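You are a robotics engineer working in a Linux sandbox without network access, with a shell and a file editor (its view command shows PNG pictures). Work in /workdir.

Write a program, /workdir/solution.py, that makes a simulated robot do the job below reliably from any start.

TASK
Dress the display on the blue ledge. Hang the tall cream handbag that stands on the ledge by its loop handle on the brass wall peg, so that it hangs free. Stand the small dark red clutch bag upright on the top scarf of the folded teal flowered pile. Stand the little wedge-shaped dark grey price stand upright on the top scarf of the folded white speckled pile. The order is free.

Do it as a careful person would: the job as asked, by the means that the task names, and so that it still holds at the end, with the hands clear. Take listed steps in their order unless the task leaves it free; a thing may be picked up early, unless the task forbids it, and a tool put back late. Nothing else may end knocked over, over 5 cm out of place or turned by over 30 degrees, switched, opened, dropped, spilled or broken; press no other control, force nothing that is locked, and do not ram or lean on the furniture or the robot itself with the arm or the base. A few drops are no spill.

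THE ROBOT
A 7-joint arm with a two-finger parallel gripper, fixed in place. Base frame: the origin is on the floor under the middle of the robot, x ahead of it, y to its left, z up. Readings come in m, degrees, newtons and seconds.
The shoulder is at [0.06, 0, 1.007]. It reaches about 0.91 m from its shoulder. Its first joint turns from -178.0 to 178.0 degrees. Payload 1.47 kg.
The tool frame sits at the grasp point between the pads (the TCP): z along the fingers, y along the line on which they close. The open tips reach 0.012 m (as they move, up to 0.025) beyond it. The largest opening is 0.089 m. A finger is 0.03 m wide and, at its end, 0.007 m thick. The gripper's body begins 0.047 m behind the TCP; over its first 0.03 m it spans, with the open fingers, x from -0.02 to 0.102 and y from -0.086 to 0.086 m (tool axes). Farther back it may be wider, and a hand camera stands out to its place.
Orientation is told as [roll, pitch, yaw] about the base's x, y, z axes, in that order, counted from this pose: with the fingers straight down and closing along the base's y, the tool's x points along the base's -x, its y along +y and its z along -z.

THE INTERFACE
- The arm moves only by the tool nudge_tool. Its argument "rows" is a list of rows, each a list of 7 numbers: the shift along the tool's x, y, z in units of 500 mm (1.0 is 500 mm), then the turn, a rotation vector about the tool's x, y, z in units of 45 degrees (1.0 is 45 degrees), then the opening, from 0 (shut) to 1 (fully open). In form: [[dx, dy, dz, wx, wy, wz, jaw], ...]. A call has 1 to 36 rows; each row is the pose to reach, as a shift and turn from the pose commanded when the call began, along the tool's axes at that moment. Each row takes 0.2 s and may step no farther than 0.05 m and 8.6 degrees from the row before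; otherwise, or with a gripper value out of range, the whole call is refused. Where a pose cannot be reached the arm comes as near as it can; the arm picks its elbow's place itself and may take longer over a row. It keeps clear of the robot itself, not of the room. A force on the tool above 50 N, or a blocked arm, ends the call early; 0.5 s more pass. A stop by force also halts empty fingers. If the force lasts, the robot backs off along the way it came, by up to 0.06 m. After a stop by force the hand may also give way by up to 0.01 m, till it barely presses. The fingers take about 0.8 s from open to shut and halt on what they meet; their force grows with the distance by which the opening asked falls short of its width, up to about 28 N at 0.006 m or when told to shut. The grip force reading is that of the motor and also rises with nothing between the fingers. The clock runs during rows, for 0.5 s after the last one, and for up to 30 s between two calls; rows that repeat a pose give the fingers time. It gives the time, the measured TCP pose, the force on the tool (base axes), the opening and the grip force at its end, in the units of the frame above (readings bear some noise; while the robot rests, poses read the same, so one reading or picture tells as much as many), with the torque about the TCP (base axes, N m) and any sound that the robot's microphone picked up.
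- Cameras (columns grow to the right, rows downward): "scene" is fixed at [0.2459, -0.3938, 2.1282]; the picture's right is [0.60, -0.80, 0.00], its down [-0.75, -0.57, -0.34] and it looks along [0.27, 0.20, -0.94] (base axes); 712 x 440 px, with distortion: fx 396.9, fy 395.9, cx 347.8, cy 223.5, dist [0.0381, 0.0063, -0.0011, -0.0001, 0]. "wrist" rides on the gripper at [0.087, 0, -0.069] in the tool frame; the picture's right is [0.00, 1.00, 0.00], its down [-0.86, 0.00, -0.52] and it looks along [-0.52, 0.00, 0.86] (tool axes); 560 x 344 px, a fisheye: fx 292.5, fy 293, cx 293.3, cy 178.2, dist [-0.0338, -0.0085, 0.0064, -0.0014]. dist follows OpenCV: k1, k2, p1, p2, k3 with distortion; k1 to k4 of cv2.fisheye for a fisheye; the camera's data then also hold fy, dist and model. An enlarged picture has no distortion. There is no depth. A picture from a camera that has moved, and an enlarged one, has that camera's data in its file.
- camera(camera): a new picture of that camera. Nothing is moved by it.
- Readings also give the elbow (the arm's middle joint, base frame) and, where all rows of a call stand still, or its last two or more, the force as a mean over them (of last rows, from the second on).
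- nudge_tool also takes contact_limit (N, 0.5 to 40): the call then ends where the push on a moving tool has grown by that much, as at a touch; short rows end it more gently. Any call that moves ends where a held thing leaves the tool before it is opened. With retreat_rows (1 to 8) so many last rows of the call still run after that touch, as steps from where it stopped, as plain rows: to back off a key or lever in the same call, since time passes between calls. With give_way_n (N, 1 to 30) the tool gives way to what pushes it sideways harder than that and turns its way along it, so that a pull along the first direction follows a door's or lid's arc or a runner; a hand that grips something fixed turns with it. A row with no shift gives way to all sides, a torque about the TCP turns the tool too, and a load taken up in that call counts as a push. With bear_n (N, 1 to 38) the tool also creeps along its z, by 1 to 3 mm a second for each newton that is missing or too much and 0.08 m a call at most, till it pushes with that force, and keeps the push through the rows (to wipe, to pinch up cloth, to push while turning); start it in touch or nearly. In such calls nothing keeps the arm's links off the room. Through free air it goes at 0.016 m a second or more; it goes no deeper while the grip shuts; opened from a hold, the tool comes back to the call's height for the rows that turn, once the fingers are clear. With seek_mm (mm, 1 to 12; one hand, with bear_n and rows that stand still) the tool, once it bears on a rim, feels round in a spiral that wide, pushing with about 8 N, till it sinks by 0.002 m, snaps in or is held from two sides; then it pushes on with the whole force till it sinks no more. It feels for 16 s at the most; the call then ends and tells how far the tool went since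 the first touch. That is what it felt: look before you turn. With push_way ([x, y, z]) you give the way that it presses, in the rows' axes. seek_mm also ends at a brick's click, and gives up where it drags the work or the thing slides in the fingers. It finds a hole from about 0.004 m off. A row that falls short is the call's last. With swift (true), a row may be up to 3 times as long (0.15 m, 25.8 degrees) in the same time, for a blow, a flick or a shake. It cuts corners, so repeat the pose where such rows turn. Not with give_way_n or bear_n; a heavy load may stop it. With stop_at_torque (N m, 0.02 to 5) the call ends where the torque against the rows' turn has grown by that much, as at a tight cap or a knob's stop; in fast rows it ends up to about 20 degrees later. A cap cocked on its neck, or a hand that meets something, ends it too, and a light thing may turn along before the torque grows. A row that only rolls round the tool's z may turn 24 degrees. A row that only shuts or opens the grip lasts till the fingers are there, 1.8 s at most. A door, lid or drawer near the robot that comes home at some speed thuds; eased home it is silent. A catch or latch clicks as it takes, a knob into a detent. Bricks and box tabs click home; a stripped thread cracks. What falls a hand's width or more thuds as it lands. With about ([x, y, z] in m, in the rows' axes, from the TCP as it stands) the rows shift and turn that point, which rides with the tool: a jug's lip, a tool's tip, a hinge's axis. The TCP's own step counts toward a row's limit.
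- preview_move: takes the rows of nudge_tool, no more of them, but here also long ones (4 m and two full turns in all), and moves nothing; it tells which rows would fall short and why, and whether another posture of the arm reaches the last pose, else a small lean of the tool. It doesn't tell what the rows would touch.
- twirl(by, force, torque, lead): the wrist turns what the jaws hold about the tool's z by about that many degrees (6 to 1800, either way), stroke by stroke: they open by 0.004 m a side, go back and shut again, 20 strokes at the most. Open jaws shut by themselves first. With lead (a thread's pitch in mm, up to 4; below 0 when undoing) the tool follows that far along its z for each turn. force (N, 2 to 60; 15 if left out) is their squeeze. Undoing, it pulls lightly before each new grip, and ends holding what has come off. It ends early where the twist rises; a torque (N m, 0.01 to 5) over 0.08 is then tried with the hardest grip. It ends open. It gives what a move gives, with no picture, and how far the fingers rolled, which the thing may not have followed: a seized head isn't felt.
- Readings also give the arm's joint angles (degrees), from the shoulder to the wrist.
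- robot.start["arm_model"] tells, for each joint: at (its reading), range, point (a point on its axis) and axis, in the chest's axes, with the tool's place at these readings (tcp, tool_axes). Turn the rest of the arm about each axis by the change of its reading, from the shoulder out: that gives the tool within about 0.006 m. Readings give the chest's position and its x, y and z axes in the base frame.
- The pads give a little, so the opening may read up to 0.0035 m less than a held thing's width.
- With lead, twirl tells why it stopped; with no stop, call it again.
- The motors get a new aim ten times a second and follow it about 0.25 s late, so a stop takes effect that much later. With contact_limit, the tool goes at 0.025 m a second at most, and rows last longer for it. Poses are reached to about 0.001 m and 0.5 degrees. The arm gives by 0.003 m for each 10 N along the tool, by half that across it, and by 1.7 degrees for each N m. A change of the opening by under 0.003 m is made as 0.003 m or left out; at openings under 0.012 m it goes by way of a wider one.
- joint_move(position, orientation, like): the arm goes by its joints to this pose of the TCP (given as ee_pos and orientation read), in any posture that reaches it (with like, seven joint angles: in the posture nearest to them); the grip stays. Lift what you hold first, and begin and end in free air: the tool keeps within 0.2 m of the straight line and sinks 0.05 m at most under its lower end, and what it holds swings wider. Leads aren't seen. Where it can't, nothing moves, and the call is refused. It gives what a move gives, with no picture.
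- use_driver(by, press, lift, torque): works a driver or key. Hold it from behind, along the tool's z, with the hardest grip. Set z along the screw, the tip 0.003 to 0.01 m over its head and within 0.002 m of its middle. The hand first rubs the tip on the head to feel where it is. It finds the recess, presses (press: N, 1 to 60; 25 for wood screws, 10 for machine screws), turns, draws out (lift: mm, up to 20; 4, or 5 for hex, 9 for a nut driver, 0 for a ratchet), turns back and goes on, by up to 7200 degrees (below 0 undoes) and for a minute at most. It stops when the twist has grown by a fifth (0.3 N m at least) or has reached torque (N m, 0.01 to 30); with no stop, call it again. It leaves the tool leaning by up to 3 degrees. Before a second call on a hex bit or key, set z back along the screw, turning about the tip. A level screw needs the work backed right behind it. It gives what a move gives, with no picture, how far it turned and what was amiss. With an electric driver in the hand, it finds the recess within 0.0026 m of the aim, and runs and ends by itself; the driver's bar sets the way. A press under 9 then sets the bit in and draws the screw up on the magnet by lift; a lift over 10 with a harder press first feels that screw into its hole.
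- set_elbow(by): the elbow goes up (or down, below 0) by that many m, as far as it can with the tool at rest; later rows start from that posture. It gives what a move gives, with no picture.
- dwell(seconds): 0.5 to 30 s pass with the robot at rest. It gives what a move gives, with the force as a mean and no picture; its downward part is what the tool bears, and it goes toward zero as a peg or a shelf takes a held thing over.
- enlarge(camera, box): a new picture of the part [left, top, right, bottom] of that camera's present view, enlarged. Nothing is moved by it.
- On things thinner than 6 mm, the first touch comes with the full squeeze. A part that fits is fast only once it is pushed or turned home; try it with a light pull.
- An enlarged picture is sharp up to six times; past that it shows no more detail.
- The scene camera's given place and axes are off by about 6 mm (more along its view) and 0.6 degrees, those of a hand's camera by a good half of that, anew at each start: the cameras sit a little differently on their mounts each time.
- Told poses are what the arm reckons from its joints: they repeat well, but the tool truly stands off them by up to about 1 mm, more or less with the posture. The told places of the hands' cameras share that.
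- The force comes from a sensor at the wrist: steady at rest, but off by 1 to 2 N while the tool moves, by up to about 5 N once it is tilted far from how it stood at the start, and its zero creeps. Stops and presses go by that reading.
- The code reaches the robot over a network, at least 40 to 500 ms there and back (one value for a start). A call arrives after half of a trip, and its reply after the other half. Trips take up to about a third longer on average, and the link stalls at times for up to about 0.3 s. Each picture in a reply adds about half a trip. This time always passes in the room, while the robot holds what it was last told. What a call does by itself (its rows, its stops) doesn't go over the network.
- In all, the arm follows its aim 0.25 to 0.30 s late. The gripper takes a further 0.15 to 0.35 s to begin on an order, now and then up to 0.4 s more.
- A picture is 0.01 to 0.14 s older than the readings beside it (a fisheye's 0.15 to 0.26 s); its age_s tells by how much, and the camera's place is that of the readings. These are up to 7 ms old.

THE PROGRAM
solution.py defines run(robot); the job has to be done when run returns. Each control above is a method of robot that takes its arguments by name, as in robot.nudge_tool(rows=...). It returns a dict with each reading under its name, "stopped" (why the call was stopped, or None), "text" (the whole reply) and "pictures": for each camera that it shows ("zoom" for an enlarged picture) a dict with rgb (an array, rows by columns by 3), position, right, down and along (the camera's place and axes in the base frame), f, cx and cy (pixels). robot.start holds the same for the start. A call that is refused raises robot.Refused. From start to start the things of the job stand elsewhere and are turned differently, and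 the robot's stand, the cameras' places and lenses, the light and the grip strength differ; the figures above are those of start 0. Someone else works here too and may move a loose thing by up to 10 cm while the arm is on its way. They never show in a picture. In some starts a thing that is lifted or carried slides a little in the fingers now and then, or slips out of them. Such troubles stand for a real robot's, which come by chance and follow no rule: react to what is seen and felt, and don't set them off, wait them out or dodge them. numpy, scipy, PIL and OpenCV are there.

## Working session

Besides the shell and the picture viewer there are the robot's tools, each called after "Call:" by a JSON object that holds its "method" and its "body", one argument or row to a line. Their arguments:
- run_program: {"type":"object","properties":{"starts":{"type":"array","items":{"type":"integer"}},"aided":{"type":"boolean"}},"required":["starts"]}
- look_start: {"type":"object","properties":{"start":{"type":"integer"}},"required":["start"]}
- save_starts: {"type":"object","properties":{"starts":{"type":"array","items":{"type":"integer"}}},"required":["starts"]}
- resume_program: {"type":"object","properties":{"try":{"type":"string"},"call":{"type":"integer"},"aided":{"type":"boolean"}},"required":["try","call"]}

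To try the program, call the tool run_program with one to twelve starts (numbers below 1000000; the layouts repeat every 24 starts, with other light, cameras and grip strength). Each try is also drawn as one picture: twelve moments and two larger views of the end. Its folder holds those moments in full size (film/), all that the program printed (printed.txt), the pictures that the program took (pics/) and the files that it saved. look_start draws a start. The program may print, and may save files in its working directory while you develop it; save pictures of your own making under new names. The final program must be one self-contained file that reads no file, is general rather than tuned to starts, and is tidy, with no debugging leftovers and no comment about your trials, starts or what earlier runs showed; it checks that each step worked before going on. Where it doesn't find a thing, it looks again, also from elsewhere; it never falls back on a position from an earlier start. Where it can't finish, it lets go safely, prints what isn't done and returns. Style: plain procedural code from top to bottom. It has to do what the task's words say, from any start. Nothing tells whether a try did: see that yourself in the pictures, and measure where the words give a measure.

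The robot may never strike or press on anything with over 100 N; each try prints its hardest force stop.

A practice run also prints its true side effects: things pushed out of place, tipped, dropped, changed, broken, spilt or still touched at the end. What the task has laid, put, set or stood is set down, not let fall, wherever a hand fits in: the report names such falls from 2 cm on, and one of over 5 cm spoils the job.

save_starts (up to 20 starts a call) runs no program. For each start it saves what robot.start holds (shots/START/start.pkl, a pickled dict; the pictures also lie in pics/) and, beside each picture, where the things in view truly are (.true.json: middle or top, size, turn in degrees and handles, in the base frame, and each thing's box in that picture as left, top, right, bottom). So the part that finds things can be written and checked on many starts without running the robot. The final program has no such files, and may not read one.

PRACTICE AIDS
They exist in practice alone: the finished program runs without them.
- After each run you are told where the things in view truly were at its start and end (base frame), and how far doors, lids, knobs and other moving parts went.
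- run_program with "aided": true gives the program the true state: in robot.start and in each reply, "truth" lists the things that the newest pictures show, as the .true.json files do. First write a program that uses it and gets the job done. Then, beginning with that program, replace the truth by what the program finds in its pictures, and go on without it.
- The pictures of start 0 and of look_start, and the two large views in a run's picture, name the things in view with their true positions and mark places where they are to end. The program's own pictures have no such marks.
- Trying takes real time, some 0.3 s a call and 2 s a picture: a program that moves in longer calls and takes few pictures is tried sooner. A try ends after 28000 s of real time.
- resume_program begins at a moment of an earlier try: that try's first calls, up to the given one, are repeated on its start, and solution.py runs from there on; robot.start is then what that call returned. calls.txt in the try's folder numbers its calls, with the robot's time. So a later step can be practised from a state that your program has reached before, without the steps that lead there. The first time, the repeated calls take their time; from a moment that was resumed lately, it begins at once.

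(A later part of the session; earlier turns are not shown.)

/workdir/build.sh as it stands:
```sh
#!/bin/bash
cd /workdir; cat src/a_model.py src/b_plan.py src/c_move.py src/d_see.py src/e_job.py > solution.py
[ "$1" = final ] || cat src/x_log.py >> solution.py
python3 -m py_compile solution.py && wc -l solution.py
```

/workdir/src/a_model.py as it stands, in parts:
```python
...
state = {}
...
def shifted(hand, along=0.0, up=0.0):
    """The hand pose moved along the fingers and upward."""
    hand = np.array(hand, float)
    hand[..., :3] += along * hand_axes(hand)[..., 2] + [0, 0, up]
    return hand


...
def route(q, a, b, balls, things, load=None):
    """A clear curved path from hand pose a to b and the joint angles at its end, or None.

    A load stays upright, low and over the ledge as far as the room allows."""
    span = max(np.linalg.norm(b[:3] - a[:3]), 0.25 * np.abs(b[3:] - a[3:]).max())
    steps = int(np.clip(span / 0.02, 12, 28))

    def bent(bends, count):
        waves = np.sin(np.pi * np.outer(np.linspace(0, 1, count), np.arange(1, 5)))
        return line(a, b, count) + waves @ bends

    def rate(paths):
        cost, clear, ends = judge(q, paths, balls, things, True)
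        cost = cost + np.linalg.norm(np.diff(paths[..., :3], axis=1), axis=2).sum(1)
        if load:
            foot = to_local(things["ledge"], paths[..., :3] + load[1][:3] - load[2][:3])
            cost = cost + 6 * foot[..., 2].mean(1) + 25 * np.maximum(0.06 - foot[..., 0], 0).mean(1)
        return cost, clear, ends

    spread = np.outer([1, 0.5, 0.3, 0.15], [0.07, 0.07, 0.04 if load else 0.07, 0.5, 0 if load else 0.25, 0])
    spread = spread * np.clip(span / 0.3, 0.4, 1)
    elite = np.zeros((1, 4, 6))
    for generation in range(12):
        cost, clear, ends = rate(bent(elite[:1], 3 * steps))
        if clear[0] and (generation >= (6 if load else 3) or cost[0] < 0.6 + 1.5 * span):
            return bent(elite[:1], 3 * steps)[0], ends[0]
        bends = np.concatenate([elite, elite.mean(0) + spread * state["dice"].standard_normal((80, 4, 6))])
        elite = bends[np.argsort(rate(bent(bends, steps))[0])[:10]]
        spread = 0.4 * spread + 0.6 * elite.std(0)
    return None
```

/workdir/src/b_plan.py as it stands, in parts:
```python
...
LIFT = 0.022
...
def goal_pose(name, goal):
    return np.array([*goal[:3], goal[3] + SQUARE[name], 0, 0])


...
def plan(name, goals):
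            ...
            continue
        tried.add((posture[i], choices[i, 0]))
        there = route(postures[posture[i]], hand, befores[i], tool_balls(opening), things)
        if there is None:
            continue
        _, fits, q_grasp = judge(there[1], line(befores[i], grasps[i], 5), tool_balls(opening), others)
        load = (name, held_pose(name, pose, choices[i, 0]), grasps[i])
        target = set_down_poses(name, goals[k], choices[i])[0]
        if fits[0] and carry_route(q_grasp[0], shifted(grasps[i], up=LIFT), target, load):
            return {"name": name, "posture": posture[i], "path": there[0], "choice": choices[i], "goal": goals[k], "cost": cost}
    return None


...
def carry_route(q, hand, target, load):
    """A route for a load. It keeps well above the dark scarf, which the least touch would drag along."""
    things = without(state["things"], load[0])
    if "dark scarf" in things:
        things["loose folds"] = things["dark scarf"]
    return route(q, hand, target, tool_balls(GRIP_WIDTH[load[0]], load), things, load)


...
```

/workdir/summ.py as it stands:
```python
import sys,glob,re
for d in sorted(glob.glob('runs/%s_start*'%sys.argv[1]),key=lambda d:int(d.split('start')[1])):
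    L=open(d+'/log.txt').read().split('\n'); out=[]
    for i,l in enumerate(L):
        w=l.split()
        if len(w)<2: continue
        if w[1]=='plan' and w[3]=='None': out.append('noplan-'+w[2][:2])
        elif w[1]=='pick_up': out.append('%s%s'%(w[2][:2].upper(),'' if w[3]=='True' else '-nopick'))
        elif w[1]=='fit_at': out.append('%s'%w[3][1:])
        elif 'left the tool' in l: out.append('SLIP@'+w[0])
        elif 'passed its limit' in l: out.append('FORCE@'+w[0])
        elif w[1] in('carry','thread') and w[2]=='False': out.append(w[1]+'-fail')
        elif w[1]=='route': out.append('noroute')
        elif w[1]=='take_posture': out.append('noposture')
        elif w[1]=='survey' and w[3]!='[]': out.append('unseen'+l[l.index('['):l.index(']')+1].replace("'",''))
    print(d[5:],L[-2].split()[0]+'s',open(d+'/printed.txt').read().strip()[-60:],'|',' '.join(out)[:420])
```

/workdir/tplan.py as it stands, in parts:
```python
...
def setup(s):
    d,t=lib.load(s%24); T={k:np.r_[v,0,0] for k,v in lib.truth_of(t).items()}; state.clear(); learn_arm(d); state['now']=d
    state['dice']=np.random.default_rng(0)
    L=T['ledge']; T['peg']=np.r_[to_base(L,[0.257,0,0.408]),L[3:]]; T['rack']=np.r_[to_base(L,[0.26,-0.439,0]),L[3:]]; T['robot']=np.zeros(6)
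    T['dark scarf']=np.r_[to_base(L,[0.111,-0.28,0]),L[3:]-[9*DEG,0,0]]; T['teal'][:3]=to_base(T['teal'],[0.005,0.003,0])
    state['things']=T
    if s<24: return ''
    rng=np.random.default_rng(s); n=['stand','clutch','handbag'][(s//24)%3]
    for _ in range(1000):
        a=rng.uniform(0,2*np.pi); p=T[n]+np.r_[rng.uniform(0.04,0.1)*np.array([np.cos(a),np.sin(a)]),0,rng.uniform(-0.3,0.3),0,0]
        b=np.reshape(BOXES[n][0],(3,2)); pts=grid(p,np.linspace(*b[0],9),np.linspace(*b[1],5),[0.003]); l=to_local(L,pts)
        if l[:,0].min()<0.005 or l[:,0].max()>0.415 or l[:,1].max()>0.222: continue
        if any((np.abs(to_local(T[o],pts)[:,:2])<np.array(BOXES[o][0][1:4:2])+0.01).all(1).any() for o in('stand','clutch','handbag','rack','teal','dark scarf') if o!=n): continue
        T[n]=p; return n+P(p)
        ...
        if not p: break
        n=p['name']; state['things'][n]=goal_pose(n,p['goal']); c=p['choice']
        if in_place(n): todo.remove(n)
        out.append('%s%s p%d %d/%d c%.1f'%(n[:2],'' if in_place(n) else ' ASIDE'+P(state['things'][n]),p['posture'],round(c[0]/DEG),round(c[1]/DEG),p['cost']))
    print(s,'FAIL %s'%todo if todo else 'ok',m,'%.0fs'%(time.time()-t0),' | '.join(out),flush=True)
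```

```bash
cd /workdir && python3 - <<'E'
import re
s=open('src/a_model.py').read()
s=s.replace("""    steps = int(np.clip(span / 0.02, 12, 28))
""","""    steps, least = (int(np.clip(span / 0.013, 12, 44)), 16) if load else (int(np.clip(span / 0.02, 12, 28)), 3)
""")
s=s.replace("""    for generation in range(12):
        cost, clear, ends = rate(bent(elite[:1], 3 * steps))
        if clear[0] and (generation >= (6 if load else 3) or cost[0] < 0.6 + 1.5 * span):
            return bent(elite[:1], 3 * steps)[0], ends[0]
""","""    for generation in range(least + 10):
        if not 0 < generation < least:
            cost, clear, ends = rate(bent(elite[:1], 3 * steps))
            if clear[0] and (generation or cost[0] < 0.6 + 1.5 * span):
                return bent(elite[:1], 3 * steps)[0], ends[0]
""")
s=s.replace("spread = 0.4 * spread + 0.6 * elite.std(0)\n    return None","spread = 0.6 * spread + 0.4 * elite.std(0)\n    return None")
open('src/a_model.py','w').write(s)
s=open('src/b_plan.py').read()
s=s.replace("if fits[0] and carry_route(q_grasp[0], shifted(grasps[i], up=LIFT), target, load):","if fits[0] and any(carry_route(q_grasp[0], shifted(grasps[i], up=LIFT), target, load) for _ in range(2)):")
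open('src/b_plan.py','w').write(s)
s=open('tplan.py').read()
s=s.replace("state['dice']=np.random.default_rng(0)\n","state['dice']=np.random.default_rng(0); state['dead ends']=0\n",1)
s=s.replace("""goal_pose(n,p['goal']); c=p['choice']
""","""goal_pose(n,p['goal']); c=p.get('choice',[0,0])
""")
s=s.replace("' ASIDE'+P","(' TOW' if 'hands' in p else ' ASIDE')+P")
open('tplan.py','w').write(s)
E
export OMP_NUM_THREADS=1; (python3 tplan.py 0 1 2 3 4 5 6 7 8 9 10 11 > /tmp/p1.txt 2>&1 &  python3 tplan.py 12 13 14 15 16 17 18 19 20 21 22 23 > /tmp/p2.txt 2>&1; wait); cat /tmp/p1.txt /tmp/p2.txt
```

```text
0 ok  6s st p0 -90/20 c0.2 | cl p2 180/14 c0.6 | ha p2 180/95 c1.3
1 ok  5s st p0 -90/30 c0.1 | cl p2 168/36 c2.1 | ha p2 0/75 c2.0
2 ok  4s st p0 -90/20 c0.2 | cl p0 0/14 c0.7 | ha p1 152/95 c3.1
3 ok  5s st p0 90/30 c0.1 | cl p0 0/14 c0.8 | ha p1 0/85 c1.6
4 ok  6s st p0 90/20 c0.2 | cl p2 168/21 c1.8 | ha p1 180/85 c1.9
5 ok  5s st p0 -90/20 c0.2 | cl p0 180/14 c0.2 | ha p2 0/95 c1.2
6 ok  5s st p0 -90/30 c0.1 | cl p0 180/7 c0.4 | ha p1 15/85 c2.4
7 ok  5s st p0 90/30 c0.1 | cl p0 0/14 c0.7 | ha p2 165/95 c2.0
8 ok  5s st p0 -90/30 c0.1 | cl p0 0/14 c0.8 | ha p2 -15/75 c3.0
9 ok  5s st p0 -90/40 c0.6 | cl p0 0/14 c0.8 | ha p2 180/95 c1.2
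10 ok  8s st p0 -90/30 c0.1 | cl p2 168/14 c1.6 | ha p2 180/95 c1.3
11 ok  4s st p0 -90/30 c0.3 | cl p0 0/28 c1.2 | ha p2 0/95 c1.5
12 ok  5s st p0 90/20 c0.2 | cl p0 180/14 c0.2 | ha p2 180/95 c1.1
13 ok  4s st p0 -90/30 c0.1 | cl p0 0/14 c0.8 | ha p2 180/85 c1.3
14 ok  5s st p0 90/30 c0.1 | cl p0 0/14 c0.8 | ha p2 0/95 c1.3
15 ok  4s st p0 -90/30 c0.1 | cl p0 0/14 c0.8 | ha p2 180/95 c1.8
16 ok  5s st p0 90/30 c0.1 | cl p2 168/28 c2.9 | ha p1 28/85 c3.5
17 ok  5s st p1 90/40 c0.4 | cl p0 180/14 c0.2 | ha p2 165/95 c2.0
18 ok  5s st p0 -90/20 c0.4 | cl p0 0/14 c0.8 | ha p2 0/85 c1.4
19 ok  10s cl p0 0/14 c0.8 | st TOW(0.308 -0.173 0.000|-144 0 0) p0 0/0 c1.5 | st p0 90/20 c0.6 | ha p2 180/75 c2.8
20 ok  5s cl p0 0/36 c1.6 | st p0 90/30 c0.5 | ha p2 0/95 c1.9
21 ok  4s st p0 -90/30 c0.1 | cl p0 180/14 c0.2 | ha p1 180/95 c1.2
22 ok  4s st p0 -90/14 c1.8 | cl p0 0/28 c1.4 | ha p2 180/95 c1.1
23 ok  5s st p0 90/20 c0.3 | cl p0 0/14 c0.7 | ha p1 15/85 c2.1
```

```bash
cd /workdir && export OMP_NUM_THREADS=1; (python3 tplan.py $(seq 24 59) > /tmp/p1.txt 2>&1 &  python3 tplan.py $(seq 60 95) > /tmp/p2.txt 2>&1; wait); cat /tmp/p1.txt /tmp/p2.txt | grep -c " ok "; cat /tmp/p1.txt /tmp/p2.txt | grep -E "FAIL|ASIDE|TOW|Error" | cut -c1-260
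```

```text
72
40 ok clutch(0.191 -0.110 0.000|15 0 0) 14s st p0 90/30 c0.1 | ha ASIDE(0.109 0.117 0.000|65 0 0) p0 0/65 c2.0 | cl p0 0/28 c1.1 | ha p1 0/95 c1.6
43 ok clutch(0.105 -0.084 0.000|-3 0 0) 35s st TOW(0.308 -0.206 0.000|-160 0 0) p0 0/0 c1.6 | st p0 90/20 c0.6 | ha ASIDE(0.218 0.105 0.000|42 0 0) p2 180/65 c2.7 | cl p2 180/14 c0.5 | ha p0 0/95 c1.7
50 ok handbag(0.129 0.005 0.000|-25 0 0) 6s st p0 -90/14 c2.0 | cl p0 0/14 c0.7 | ha ASIDE(0.108 -0.011 0.000|64 0 0) p2 0/75 c0.6 | ha p1 0/85 c1.5
85 ok stand(0.369 -0.192 0.000|5 0 0) 8s cl p0 0/14 c0.8 | st TOW(0.311 -0.151 0.000|22 0 0) p0 0/0 c1.8 | st p0 -90/20 c0.2 | ha p2 180/85 c1.3
90 ok stand(0.276 -0.312 0.000|151 0 0) 11s cl p0 0/14 c0.8 | st TOW(0.317 -0.222 0.000|137 0 0) p0 0/0 c2.2 | st p0 -90/20 c0.2 | ha p2 0/85 c1.4
91 ok stand(0.334 -0.121 0.000|-148 0 0) 12s cl p0 0/14 c0.8 | st TOW(0.279 -0.219 0.000|-148 0 0) p0 0/0 c2.2 | st p0 90/20 c0.2 | ha p2 180/75 c2.8
94 ok stand(0.264 -0.094 0.000|66 0 0) 12s cl p0 0/28 c1.4 | st TOW(0.294 -0.128 0.000|72 0 0) p0 0/0 c0.5 | st p1 -83/14 c2.1 | ha p2 180/95 c1.1
```

```bash
cd /workdir && ./build.sh
```

```text
1369 solution.py
```

Call:
{"method": "run_program", "body": {
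  "starts": [97,98,99,100,101,102,103,104,105,106,107,108],
  "aided": true
}}

```text
start 97: the program ran to its end; ended at 370 s after 126 calls; force stops 0; side effects: none; picture: runs/029_start97/film.png
truly, at the start (base frame, m): handbag middle [0.572, 0.165, 1.048], turned 8.0 degrees; brass scarf peg top [0.76, 0.1, 1.28], turned 0.0 degrees; price stand middle [0.698, -0.15, 0.886], turned 120.0 degrees; folded scarf middle [0.53, -0.555, 0.885], turned -2.0 degrees; clutch bag middle [0.501, 0.039, 0.92], turned 1.0 degrees; folded scarf middle [0.511, -0.41, 0.905], turned 4.0 degrees
truly, at the end (base frame, m): handbag middle [0.75, 0.1, 1.122], turned 90.0 degrees; brass scarf peg top [0.76, 0.1, 1.28], turned 0.0 degrees; price stand middle [0.531, -0.56, 0.906], turned 39.0 degrees; folded scarf middle [0.53, -0.555, 0.885], turned -2.0 degrees; clutch bag middle [0.512, -0.414, 0.96], turned 2.0 degrees; folded scarf middle [0.511, -0.41, 0.905], turned 4.0 degrees; silk scarf middle [0.598, -0.339, 1.039], its own corners [[0.545, -0.358, 0.956], [0.645, -0.356, 0.954], [0.651, -0.32, 0.958], [0.551, -0.322, 0.957]], 14% lying open; tote bag middle [0.63, -0.3, 1.664], turned -49.0 degrees
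The display is dressed.

start 98: the program ran to its end; ended at 370 s after 156 calls; force stops 0; side effects: none; picture: runs/029_start98/film.png
truly, at the start (base frame, m): handbag middle [0.3, 0.44, 1.048], turned 15.0 degrees; brass scarf peg top [0.502, 0.573, 1.28], turned 45.0 degrees; price stand middle [0.609, 0.426, 0.886], turned 72.0 degrees; folded scarf middle [0.803, -0.053, 0.885], turned 43.0 degrees; clutch bag middle [0.435, 0.291, 0.92], turned 43.0 degrees; folded scarf middle [0.687, 0.036, 0.905], turned 49.0 degrees; tote bag middle [0.693, 0.198, 1.664], turned -4.0 degrees
truly, at the end (base frame, m): handbag middle [0.493, 0.563, 1.122], turned -45.0 degrees; brass scarf peg top [0.502, 0.573, 1.28], turned 45.0 degrees; price stand middle [0.805, -0.052, 0.906], turned 84.0 degrees; folded scarf middle [0.803, -0.053, 0.885], turned 43.0 degrees; clutch bag middle [0.689, 0.028, 0.96], turned 47.0 degrees; folded scarf middle [0.687, 0.036, 0.905], turned 49.0 degrees; silk scarf middle [0.698, 0.147, 1.039], its own corners [[0.674, 0.097, 0.956], [0.744, 0.169, 0.954], [0.722, 0.198, 0.958], [0.652, 0.126, 0.957]], 14% lying open
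The display is dressed.

start 99: the program ran to its end; ended at 188 s after 53 calls; force stops 5, the hardest at 83 N; side effects: none; picture: runs/029_start99/film.png
truly, at the start (base frame, m): handbag middle [0.495, 0.131, 1.048], turned 60.0 degrees; brass scarf peg top [0.76, 0.05, 1.28], turned 0.0 degrees; price stand middle [0.773, -0.208, 0.886], turned -112.0 degrees; folded scarf middle [0.53, -0.605, 0.885], turned -2.0 degrees; clutch bag middle [0.603, -0.096, 0.92], turned -8.0 degrees; folded scarf middle [0.511, -0.46, 0.905], turned 4.0 degrees
truly, at the end (base frame, m): handbag middle [0.495, 0.131, 1.048], turned 60.0 degrees; brass scarf peg top [0.76, 0.05, 1.28], turned 0.0 degrees; price stand middle [0.773, -0.208, 0.886], turned -112.0 degrees; folded scarf middle [0.53, -0.605, 0.885], turned -2.0 degrees; clutch bag middle [0.603, -0.096, 0.92], turned -8.0 degrees; folded scarf middle [0.511, -0.46, 0.905], turned 4.0 degrees; silk scarf middle [0.598, -0.389, 1.039], its own corners [[0.545, -0.408, 0.956], [0.645, -0.406, 0.954], [0.651, -0.37, 0.958], [0.551, -0.372, 0.957]], 14% lying open
Not done: stand, clutch, handbag

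start 100: the program ran to its end; ended at 327 s after 128 calls; force stops 0; side effects: none; picture: runs/029_start100/film.png
truly, at the start (base frame, m): handbag middle [0.574, 0.088, 1.048], turned -179.0 degrees; brass scarf peg top [0.76, 0.1, 1.28], turned 0.0 degrees; price stand middle [0.721, -0.113, 0.886], turned -120.0 degrees; folded scarf middle [0.53, -0.555, 0.885], turned -2.0 degrees; clutch bag middle [0.54, -0.04, 0.92], turned 0.0 degrees; folded scarf middle [0.511, -0.41, 0.905], turned 4.0 degrees
truly, at the end (base frame, m): handbag middle [0.743, 0.1, 1.122], turned -90.0 degrees; brass scarf peg top [0.76, 0.1, 1.28], turned 0.0 degrees; price stand middle [0.531, -0.56, 0.906], turned -142.0 degrees; folded scarf middle [0.53, -0.555, 0.885], turned -2.0 degrees; clutch bag middle [0.514, -0.406, 0.96], turned -173.0 degrees; folded scarf middle [0.511, -0.41, 0.905], turned 4.0 degrees; silk scarf middle [0.598, -0.339, 1.039], its own corners [[0.545, -0.358, 0.956], [0.645, -0.356, 0.954], [0.651, -0.32, 0.958], [0.551, -0.322, 0.957]], 14% lying open; tote bag middle [0.63, -0.3, 1.664], turned -49.0 degrees
The display is dressed.

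start 101: the program ran to its end; ended at 129 s after 49 calls; force stops 4, the hardest at 122 N; side effects: none; picture: runs/029_start101/film.png
truly, at the start (base frame, m): handbag middle [0.55, 0.178, 1.048], turned 96.0 degrees; price stand middle [0.688, -0.128, 0.886], turned 55.0 degrees; folded scarf middle [0.53, -0.605, 0.885], turned -2.0 degrees; clutch bag middle [0.575, -0.034, 0.92], turned -99.0 degrees; folded scarf middle [0.511, -0.46, 0.905], turned 4.0 degrees
truly, at the end (base frame, m): handbag middle [0.55, 0.178, 1.048], turned 96.0 degrees; price stand middle [0.688, -0.128, 0.886], turned 55.0 degrees; folded scarf middle [0.53, -0.605, 0.885], turned -2.0 degrees; clutch bag middle [0.575, -0.034, 0.92], turned -99.0 degrees; folded scarf middle [0.511, -0.46, 0.905], turned 4.0 degrees; silk scarf middle [0.598, -0.389, 1.039], its own corners [[0.545, -0.408, 0.956], [0.645, -0.406, 0.954], [0.651, -0.37, 0.958], [0.551, -0.372, 0.957]], 14% lying open
Not done: stand, clutch, handbag

start 102: the program ran to its end; ended at 846 s after 303 calls; force stops 0; side effects: folded was pushed out of place; picture: runs/029_start102/film.png
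truly, at the start (base frame, m): handbag middle [0.502, 0.143, 1.048], turned 38.0 degrees; brass scarf peg top [0.76, 0.05, 1.28], turned 0.0 degrees; price stand middle [0.724, -0.17, 0.886], turned 63.0 degrees; folded scarf middle [0.53, -0.605, 0.885], turned -2.0 degrees; clutch bag middle [0.505, -0.072, 0.92], turned -170.0 degrees; folded scarf middle [0.511, -0.46, 0.905], turned 4.0 degrees
truly, at the end (base frame, m): handbag middle [0.747, 0.05, 1.122], turned 89.0 degrees; brass scarf peg top [0.76, 0.05, 1.28], turned 0.0 degrees; price stand middle [0.546, -0.643, 0.906], turned 10.0 degrees; folded scarf middle [0.53, -0.605, 0.885], turned -2.0 degrees; clutch bag middle [0.516, -0.458, 0.95], turned -179.0 degrees; folded scarf middle [0.577, -0.563, 0.911], turned 9.0 degrees; silk scarf middle [0.598, -0.389, 1.039], its own corners [[0.545, -0.408, 0.956], [0.645, -0.406, 0.954], [0.651, -0.37, 0.958], [0.551, -0.372, 0.957]], 14% lying open
Not done: stand

start 103: the program ran to its end; ended at 482 s after 174 calls; force stops 0; side effects: none; picture: runs/029_start103/film.png
truly, at the start (base frame, m): handbag middle [0.508, 0.148, 1.048], turned -40.0 degrees; brass scarf peg top [0.76, 0.1, 1.28], turned 0.0 degrees; price stand middle [0.775, -0.1, 0.886], turned -119.0 degrees; folded scarf middle [0.53, -0.555, 0.885], turned -2.0 degrees; clutch bag middle [0.54, -0.04, 0.92], turned 0.0 degrees; folded scarf middle [0.511, -0.41, 0.905], turned 4.0 degrees
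truly, at the end (base frame, m): handbag middle [0.747, 0.102, 1.122], turned -108.0 degrees; brass scarf peg top [0.76, 0.1, 1.28], turned 0.0 degrees; price stand middle [0.531, -0.558, 0.906], turned -142.0 degrees; folded scarf middle [0.53, -0.555, 0.885], turned -2.0 degrees; clutch bag middle [0.508, -0.418, 0.96], turned 1.0 degrees; folded scarf middle [0.511, -0.41, 0.905], turned 4.0 degrees; silk scarf middle [0.598, -0.339, 1.039], its own corners [[0.545, -0.358, 0.956], [0.645, -0.356, 0.954], [0.651, -0.321, 0.958], [0.551, -0.322, 0.957]], 14% lying open; tote bag middle [0.63, -0.3, 1.664], turned -49.0 degrees
The display is dressed.

start 104: the program ran to its end; ended at 290 s after 103 calls; force stops 0; side effects: none; picture: runs/029_start104/film.png
truly, at the start (base frame, m): handbag middle [0.468, 0.17, 1.048], turned 9.0 degrees; brass scarf peg top [0.71, 0.05, 1.28], turned 0.0 degrees; price stand middle [0.614, -0.201, 0.886], turned 64.0 degrees; folded scarf middle [0.48, -0.605, 0.885], turned -2.0 degrees; clutch bag middle [0.489, -0.081, 0.92], turned 4.0 degrees; folded scarf middle [0.461, -0.46, 0.905], turned 4.0 degrees
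truly, at the end (base frame, m): handbag middle [0.695, 0.05, 1.122], turned 89.0 degrees; brass scarf peg top [0.71, 0.05, 1.28], turned 0.0 degrees; price stand middle [0.479, -0.607, 0.906], turned 39.0 degrees; folded scarf middle [0.48, -0.605, 0.885], turned -2.0 degrees; clutch bag middle [0.456, -0.468, 0.96], turned 3.0 degrees; folded scarf middle [0.461, -0.46, 0.905], turned 4.0 degrees; silk scarf middle [0.548, -0.389, 1.039], its own corners [[0.495, -0.408, 0.956], [0.595, -0.406, 0.954], [0.601, -0.37, 0.958], [0.501, -0.372, 0.957]], 14% lying open; tote bag middle [0.58, -0.35, 1.664], turned -49.0 degrees
The display is dressed.

start 105: the program ran to its end; ended at 437 s after 157 calls; force stops 0; side effects: none; picture: runs/029_start105/film.png
truly, at the start (base frame, m): handbag middle [0.605, 0.176, 1.048], turned -94.0 degrees; price stand middle [0.771, -0.15, 0.886], turned 21.0 degrees; folded scarf middle [0.53, -0.605, 0.885], turned -2.0 degrees; clutch bag middle [0.54, -0.09, 0.92], turned 0.0 degrees; folded scarf middle [0.511, -0.46, 0.905], turned 4.0 degrees
truly, at the end (base frame, m): handbag middle [0.746, 0.05, 1.122], turned -90.0 degrees; price stand middle [0.532, -0.607, 0.906], turned 38.0 degrees; folded scarf middle [0.53, -0.605, 0.885], turned -2.0 degrees; clutch bag middle [0.508, -0.467, 0.96], turned -1.0 degrees; folded scarf middle [0.513, -0.46, 0.905], turned 4.0 degrees; silk scarf middle [0.598, -0.389, 1.039], its own corners [[0.545, -0.408, 0.956], [0.645, -0.406, 0.954], [0.651, -0.37, 0.958], [0.551, -0.372, 0.957]], 14% lying open
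The display is dressed.

start 106: the program ran to its end; ended at 289 s after 106 calls; force stops 0; side effects: none; picture: runs/029_start106/film.png
truly, at the start (base frame, m): handbag middle [0.498, 0.139, 1.048], turned -44.0 degrees; price stand middle [0.747, -0.153, 0.886], turned 118.0 degrees; folded scarf middle [0.53, -0.555, 0.885], turned -2.0 degrees; clutch bag middle [0.54, -0.04, 0.92], turned 0.0 degrees; folded scarf middle [0.511, -0.41, 0.905], turned 4.0 degrees
truly, at the end (base frame, m): handbag middle [0.746, 0.1, 1.122], turned -90.0 degrees; price stand middle [0.53, -0.559, 0.906], turned 38.0 degrees; folded scarf middle [0.53, -0.555, 0.885], turned -2.0 degrees; clutch bag middle [0.514, -0.408, 0.96], turned -178.0 degrees; folded scarf middle [0.512, -0.41, 0.905], turned 4.0 degrees; silk scarf middle [0.598, -0.339, 1.039], its own corners [[0.545, -0.358, 0.956], [0.645, -0.356, 0.954], [0.651, -0.32, 0.958], [0.551, -0.322, 0.957]], 14% lying open; tote bag middle [0.63, -0.3, 1.664], turned -49.0 degrees
The display is dressed.

start 107: the program ran to its end; ended at 154 s after 53 calls; force stops 4, the hardest at 63 N; side effects: none; picture: runs/029_start107/film.png
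truly, at the start (base frame, m): handbag middle [0.575, 0.105, 1.048], turned 66.0 degrees; brass scarf peg top [0.76, 0.0, 1.28], turned 0.0 degrees; price stand middle [0.686, -0.223, 0.886], turned 20.0 degrees; folded scarf middle [0.53, -0.655, 0.885], turned -2.0 degrees; clutch bag middle [0.54, -0.14, 0.92], turned 0.0 degrees; folded scarf middle [0.511, -0.51, 0.905], turned 4.0 degrees
truly, at the end (base frame, m): handbag middle [0.575, 0.105, 1.048], turned 66.0 degrees; brass scarf peg top [0.76, 0.0, 1.28], turned 0.0 degrees; price stand middle [0.686, -0.223, 0.886], turned 20.0 degrees; folded scarf middle [0.53, -0.655, 0.885], turned -2.0 degrees; clutch bag middle [0.54, -0.14, 0.92], turned 0.0 degrees; folded scarf middle [0.511, -0.51, 0.905], turned 4.0 degrees
Not done: stand, clutch, handbag

start 108: the program ran to its end; ended at 364 s after 147 calls; force stops 0; side effects: none; picture: runs/029_start108/film.png
truly, at the start (base frame, m): handbag middle [0.552, 0.215, 1.048], turned -111.0 degrees; brass scarf peg top [0.76, 0.1, 1.28], turned 0.0 degrees; price stand middle [0.692, -0.183, 0.886], turned -57.0 degrees; folded scarf middle [0.53, -0.555, 0.885], turned -2.0 degrees; clutch bag middle [0.559, -0.015, 0.92], turned -158.0 degrees; folded scarf middle [0.511, -0.41, 0.905], turned 4.0 degrees
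truly, at the end (base frame, m): handbag middle [0.752, 0.1, 1.122], turned -90.0 degrees; brass scarf peg top [0.76, 0.1, 1.28], turned 0.0 degrees; price stand middle [0.531, -0.559, 0.906], turned -142.0 degrees; folded scarf middle [0.53, -0.555, 0.885], turned -2.0 degrees; clutch bag middle [0.503, -0.409, 0.96], turned -179.0 degrees; folded scarf middle [0.511, -0.41, 0.905], turned 4.0 degrees; silk scarf middle [0.598, -0.339, 1.039], its own corners [[0.545, -0.358, 0.956], [0.645, -0.356, 0.954], [0.651, -0.32, 0.958], [0.551, -0.322, 0.957]], 14% lying open; tote bag middle [0.63, -0.3, 1.664], turned -49.0 degrees
The display is dressed.
```

```bash
cd /workdir && python3 summ.py 029 | cut -c1-330; for s in 99 101 107; do echo == $s; head -c 2600 runs/029_start$s/log.txt | cut -c1-200; done
```

```text
029_start97 358.5s The display is dressed. | .75 .75 ST noroute noroute noroute .56 CL-nopick noroute .55 .36 CL .45 HA
029_start98 360.3s The display is dressed. | .92 .69 ST SLIP@66.0 carry-fail .92 .72 ST SLIP@124.0 carry-fail .88 .62 ST .67 .46 CL .64 HA
029_start99 168.7s Not done: stand, clutch, handbag | FORCE@31.1 unseen[rack, peg, teal, white] FORCE@76.9 unseen[rack, peg, teal, white] FORCE@121.2 unseen[peg, teal, white] FORCE@166.9 FORCE@168.7 unseen[peg, teal, white]
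029_start100 314.7s The display is dressed. | .72 .40 ST-nopick .73 .40 ST .69 .55 CL .49 HA
029_start101 118.2s Not done: stand, clutch, handbag | noroute FORCE@26.4 unseen[peg, teal, white] noroute FORCE@54.3 unseen[peg, teal, white] FORCE@89.7 unseen[peg, teal, white] noroute FORCE@116.5 unseen[peg, teal, white]
029_start102 836.9s Not done: stand | .84 .70 ST .57 .43 CL noroute unseen[stand] .31 HA SLIP@275.5 noroute noroute noroute noroute noroute noroute unseen[stand] .51 HA SLIP@399.5 carry-fail unseen[stand] .40 HA noroute unseen[stand] noroute unseen[stand] noroute unseen[stand] noroute unseen[stand]
029_start103 469.9s The display is dressed. | .90 .85 ST .63 .14 CL-nopick .52 .40 CL .41 HA SLIP@288.7 .08 HA-nopick .10 HA
029_start104 278.9s The display is dressed. | .74 .67 ST .62 .36 CL .29 HA
029_start105 422.8s The display is dressed. | .86 .81 ST .69 .49 CL SLIP@154.3 carry-fail .72 .43 CL .37 HA SLIP@299.8 .36 HA
029_start106 277.2s The display is dressed. | .68 .51 ST .57 .50 CL .38 HA
029_start107 143.6s Not done: stand, clutch, handbag | FORCE@33.6 unseen[peg, teal, white] FORCE@81.4 unseen[peg, teal, white] FORCE@116.0 unseen[peg, teal, white] noroute FORCE@141.9 unseen[peg, teal, white]
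029_start108 352.1s The display is dressed. | .53 .35 ST-nopick .49 .35 ST .50 .30 CL-nopick .50 .30 CL .47 HA
== 99
   5.3       TRUE handbag [0.082, -0.24, 0.178] 58 0
   5.3       TRUE stand [0.35, -0.587, 0.016] -114 0
   5.3       TRUE clutch [0.183, -0.47, 0.05] -10 0
  31.1     nudge (0.058 -0.092 0.442|20 42 7) F [-1.1, 0.5, -0.2] op 0.0879 stopped in row 14: the force on the tool passed its limit at
  32.7 search rack (0.244 -0.721 0.000|0 0 0) 0.11 
  32.7 search peg (0.256 0.221 0.387|0 0 0) 0.00 
  32.7 search teal (0.209 -0.725 0.000|84 0 0) 0.04 
  32.7 search white (0.099 -0.218 0.000|57 0 0) 0.15 
  32.7 search handbag (0.075 -0.240 0.000|66 0 0) 0.26 
  32.7 search handbag (0.003 -0.191 0.011|57 -0 15) 0.13 
  32.7 search handbag (0.188 -0.218 -0.002|-76 1 34) 0.08 
  32.7 search handbag (0.177 -0.207 0.034|-60 0 55) 0.07 
  32.7 search handbag (0.175 -0.182 0.030|-35 1 91) 0.08 
  32.7 search clutch (0.175 -0.471 0.000|-10 0 0) 0.47 
  32.7 search clutch (0.177 -0.442 0.040|-11 0 96) 0.32 
  32.7 search stand (0.347 -0.586 0.000|66 0 0) 0.65 
  32.7 tag_shown (0.175 -0.471 0.000|-10 0 0) 0.03 
  32.7 tag_shown (0.175 -0.471 0.000|170 0 0) -0.12 
  32.7 survey unseen ['rack', 'peg', 'teal', 'white'] stand(0.345 -0.582 0.000|67 0 0) clutch(0.173 -0.467 0.000|-9 0 0) handbag(0.074 -0.239 0.000|65 0 0) pegNone [18s]
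  76.9     nudge (0.036 -0.038 0.496|5 66 1) F [-3.6, -5.3, -1.4] op 0.0888 stopped in row 13: the force on the tool passed its limit at
  78.7 search rack (0.257 -0.740 0.000|0 0 0) 0.08 
  78.7 search peg (0.254 0.087 0.416|0 0 0) 0.00 
  78.7 search teal (0.210 -0.768 0.000|87 0 0) 0.06 
  78.7 search white (0.025 -0.295 0.000|-4 0 0) 0.09 
  78.7 search handbag (0.070 -0.248 0.000|59 0 0) 0.34 
  78.7 search handbag (0.009 -0.210 0.008|60 0 13) 0.16 
  78.7 search handbag (0.160 -0.214 0.015|-45 0 33) 0.08 
  78.7 search handbag (0.181 -0.219 0.035|-59 -1 55) 0.06 
  78.7 search handbag (0.229 -0.139 0.036|-44 -1 86) 0.09 
  78.7 search clutch (0.180 -0.478 0.000|-9 0 0) 0.54 
  78.7 search clutch (0.183 -0.451 0.030|-12 0 97) 0.26 
  78.7 search stand (0.348 -0.590 0.000|67 0 0) 0.73 
  78.7 tag_shown (0.180 -0.478 0.000|-9 0 0) 0.02 
  78.7 tag_shown (0.180 -0.478 0.000|171 0 0) -0.11 
  78.7 survey unseen ['rack', 'peg', 'teal', 'white'] stand(0.349 -0.589 0.000|68 0 0) clutch(0.178 -0.477 0.000|-8 0 0) handbag(0.070 -0.248 0.000|59 0 0) pegNone [17s]
 121.2     nudge (0.039 -0.101 0.396|16 43 6) F [0.5, -0.7, -1.6] op 0.0888 stopped in row 11: the force on the tool passed its limit at
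 123.4 search peg (0.262 0.164 0.426|0 0 0) 0.00 
 123.4 search teal (0.311 -0.754 0.000|133 0 0) 0.04 
 123.4 search white (0.014 -0.250 0.000|3 0 0) 0.
== 101
   6.3       TRUE handbag [0.129, -0.183, 0.178] 96 0
   6.3       TRUE stand [0.267, -0.489, 0.016] 55 0
   6.3       TRUE clutch [0.154, -0.395, 0.05] -99 0
  21.0 route NONE (-0.006 -0.374 0.425|32 51 0) (-0.024 -0.221 0.418|32 84 0) 
  26.4     nudge (0.061 -0.095 0.397|18 48 0) F [-1.8, -3.7, -2.7] op 0.0809 stopped in row 8: the force on the tool passed its limit at 
  28.2 search peg (0.259 0.148 0.426|0 0 0) 0.01 
  28.2 search teal (0.210 -0.757 0.000|98 0 0) 0.06 
  28.2 search white (0.159 -0.223 0.000|3 0 0) 0.12 
  28.2 search handbag (0.128 -0.180 0.000|96 0 0) 0.56 
  28.2 search clutch (0.153 -0.392 0.000|81 0 0) 0.57 
  28.2 search stand (0.265 -0.483 0.000|55 0 0) 0.64 
  28.2 tag_shown (0.153 -0.392 0.000|81 0 0) 0.00 
  28.2 tag_shown (0.153 -0.392 0.000|-99 0 0) 0.78 
  28.2 survey unseen ['peg', 'teal', 'white'] stand(0.267 -0.486 0.000|55 0 0) clutch(0.154 -0.393 0.000|-99 0 0) handbag(0.129 -0.181 0.000|96 0 0) pegNone [8s]
  48.7 route NONE (0.004 -0.392 0.425|34 47 0) (-0.026 -0.230 0.413|29 85 0) 
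  54.3     nudge (0.117 -0.156 0.472|3 63 0) F [-1.6, -5.4, -2.3] op 0.0888 stopped in row 9: the force on the tool passed its limit at 
  56.6 search peg (0.288 -0.237 0.355|0 0 0) 0.05 
  56.6 search teal (0.184 -0.761 0.000|177 0 0) 0.09 
  56.6 search white (0.074 0.085 0.000|88 0 0) 0.10 
  56.6 search handbag (0.129 -0.173 0.000|96 0 0) 0.63 
  56.6 search clutch (0.152 -0.386 0.000|81 0 0) 0.65 
  56.6 search stand (0.262 -0.478 0.000|55 0 0) 0.75 
  56.6 tag_shown (0.152 -0.386 0.000|81 0 0) 0.00 
  56.6 tag_shown (0.152 -0.386 0.000|-99 0 0) 0.88 
  56.6 survey unseen ['peg', 'teal', 'white'] stand(0.265 -0.480 0.000|54 0 0) clutch(0.152 -0.386 0.000|-100 0 0) handbag(0.130 -0.174 0.000|96 0 0) pegNone [9s]
  89.7     nudge (0.029 -0.026 0.484|15 47 0) F [-2.9, -4.9, -0.9] op 0.0888 stopped in row 13: the force on the tool passed its limit at
  91.0 search peg (0.246 -0.250 0.453|0 0 0) 0.11 
  91.0 search teal (0.199 -0.729 0.000|101 0 0) 0.04 
  91.0 search white (0.069 0.077 0.000|90 0 0) 0.09 
  91.0 search handbag (0.129 -0.187 0.000|97 0 0) 0.63 
  91.0 search clutch (0.153 -0.399 0.000|81 0 0) 0.64 
  91.0 search stand (0.264 -0.491 0.000|55 0 0) 0.75 
  91.0 tag_shown (0.153 -0.399 0.000|81 0 0) 0.00 
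  91.0 tag_shown (0.153 -0.399 0.000|-99 0 0) 0.89 
  91.0 survey unseen ['peg', 'teal', 'white'] stand(0.266 -0.492 0.000|55 0 0) clutch(0.153 -0.399 0.000|-100 0 0) handbag(0.130 -0.186 0.000|96 0 0) pegNone [7s]
 110.6 route NONE (-0.010 -0.374 0.431|29 46 0) (-0.025 -0.223 0.422|28 87 0) 
 116.5     nudge (0.035 -0.0
== 107
   6.2       TRUE handbag [0.157, -0.191, 0.178] 67 0
   6.2       TRUE stand [0.273, -0.517, 0.016] 21 0
   6.2       TRUE clutch [0.126, -0.436, 0.05] 1 0
  33.6     nudge (0.074 -0.107 0.417|20 56 1) F [-1.0, -7.8, 1.9] op 0.0876 stopped in row 9: the force on the tool passed its limit at 
  35.2 search peg (0.263 0.152 0.410|0 0 0) 0.00 
  35.2 search teal (0.189 -0.754 0.000|173 0 0) 0.09 
  35.2 search white (0.150 -0.232 0.000|67 0 0) 0.21 
  35.2 search handbag (0.152 -0.192 0.000|67 0 0) 0.42 
  35.2 search handbag (0.211 -0.208 0.013|-102 -1 11) 0.16 
  35.2 search handbag (0.036 -0.194 0.014|91 -0 24) 0.11 
  35.2 search handbag (0.287 -0.165 0.033|-76 -1 54) 0.07 
  35.2 search handbag (0.281 -0.073 0.034|-32 0 101) 0.10 
  35.2 search clutch (0.117 -0.439 0.000|180 0 0) 0.54 
  35.2 search clutch (0.116 -0.411 0.030|0 -2 102) 0.38 
  35.2 search stand (0.265 -0.518 0.000|20 0 0) 0.62 
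  35.2 tag_shown (0.117 -0.439 0.000|180 0 0) -0.57 
  35.2 tag_shown (0.117 -0.439 0.000|-0 0 0) 0.00 
  35.2 survey unseen ['peg', 'teal', 'white'] stand(0.259 -0.519 0.000|21 0 0) clutch(0.112 -0.438 0.000|0 0 0) handbag(0.147 -0.193 0.000|67 0 0) pegNone [22s]
  81.4     nudge (0.074 -0.122 0.502|11 51 -0) F [-3.2, -1.4, -1.0] op 0.0888 stopped in row 8: the force on the tool passed its limit at 
  83.1 search peg (0.247 0.088 0.433|0 0 0) 0.00 
  83.1 search teal (0.217 -0.755 0.000|83 0 0) 0.05 
  83.1 search white (0.091 -0.602 0.000|82 0 0) 0.08 
  83.1 search handbag (0.153 -0.221 0.000|67 0 0) 0.51 
  83.1 search clutch (0.117 -0.466 0.000|-179 0 0) 0.70 
  83.1 search stand (0.264 -0.545 0.000|-159 0 0) 0.66 
  83.1 tag_shown (0.117 -0.466 0.000|-179 0 0) -0.40 
  83.1 tag_shown (0.117 -0.466 0.000|1 0 0) 0.00 
  83.1 survey unseen ['peg', 'teal', 'white'] stand(0.265 -0.547 0.000|-159 0 0) clutch(0.118 -0.465 0.000|1 0 0) handbag(0.152 -0.221 0.000|67 0 0) pegNone [8s]
 116.0     nudge (0.100 -0.135 0.435|33 50 2) F [-2.5, -4.4, -1.4] op 0.0893 stopped in row 10: the force on the tool passed its limit at
 117.8 search peg (0.257 0.221 0.392|0 0 0) 0.00 
 117.8 search teal (0.185 -0.764 0.000|171 0 0) 0.08 
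 117.8 search white (0.113 -0.593 0.000|-9 0 0) 0.07 
 117.8 search handbag (0.157 -0.198 0.000|66 0 0) 0.50 
 117.8 search clutch (0.118 -0.442 0.000|180 0 0) 0.67 
 117.8 search stand (0.263 -0.523 0.000|20 0 0) 0.67 
 117.8 tag_shown (0.118 -0.442 0.000|180 0 0) -0.42 
 117.8 tag_shown (0.118 -0.442 0.000|-0 0 0) 0.00 
 117.8 survey unseen ['peg', 'teal', 'white'] stand(0.264 -0.525 0.000|20 0 0) clutch(0.118 -0.441 0.000|-1 0 0) handbag(0.157 
```

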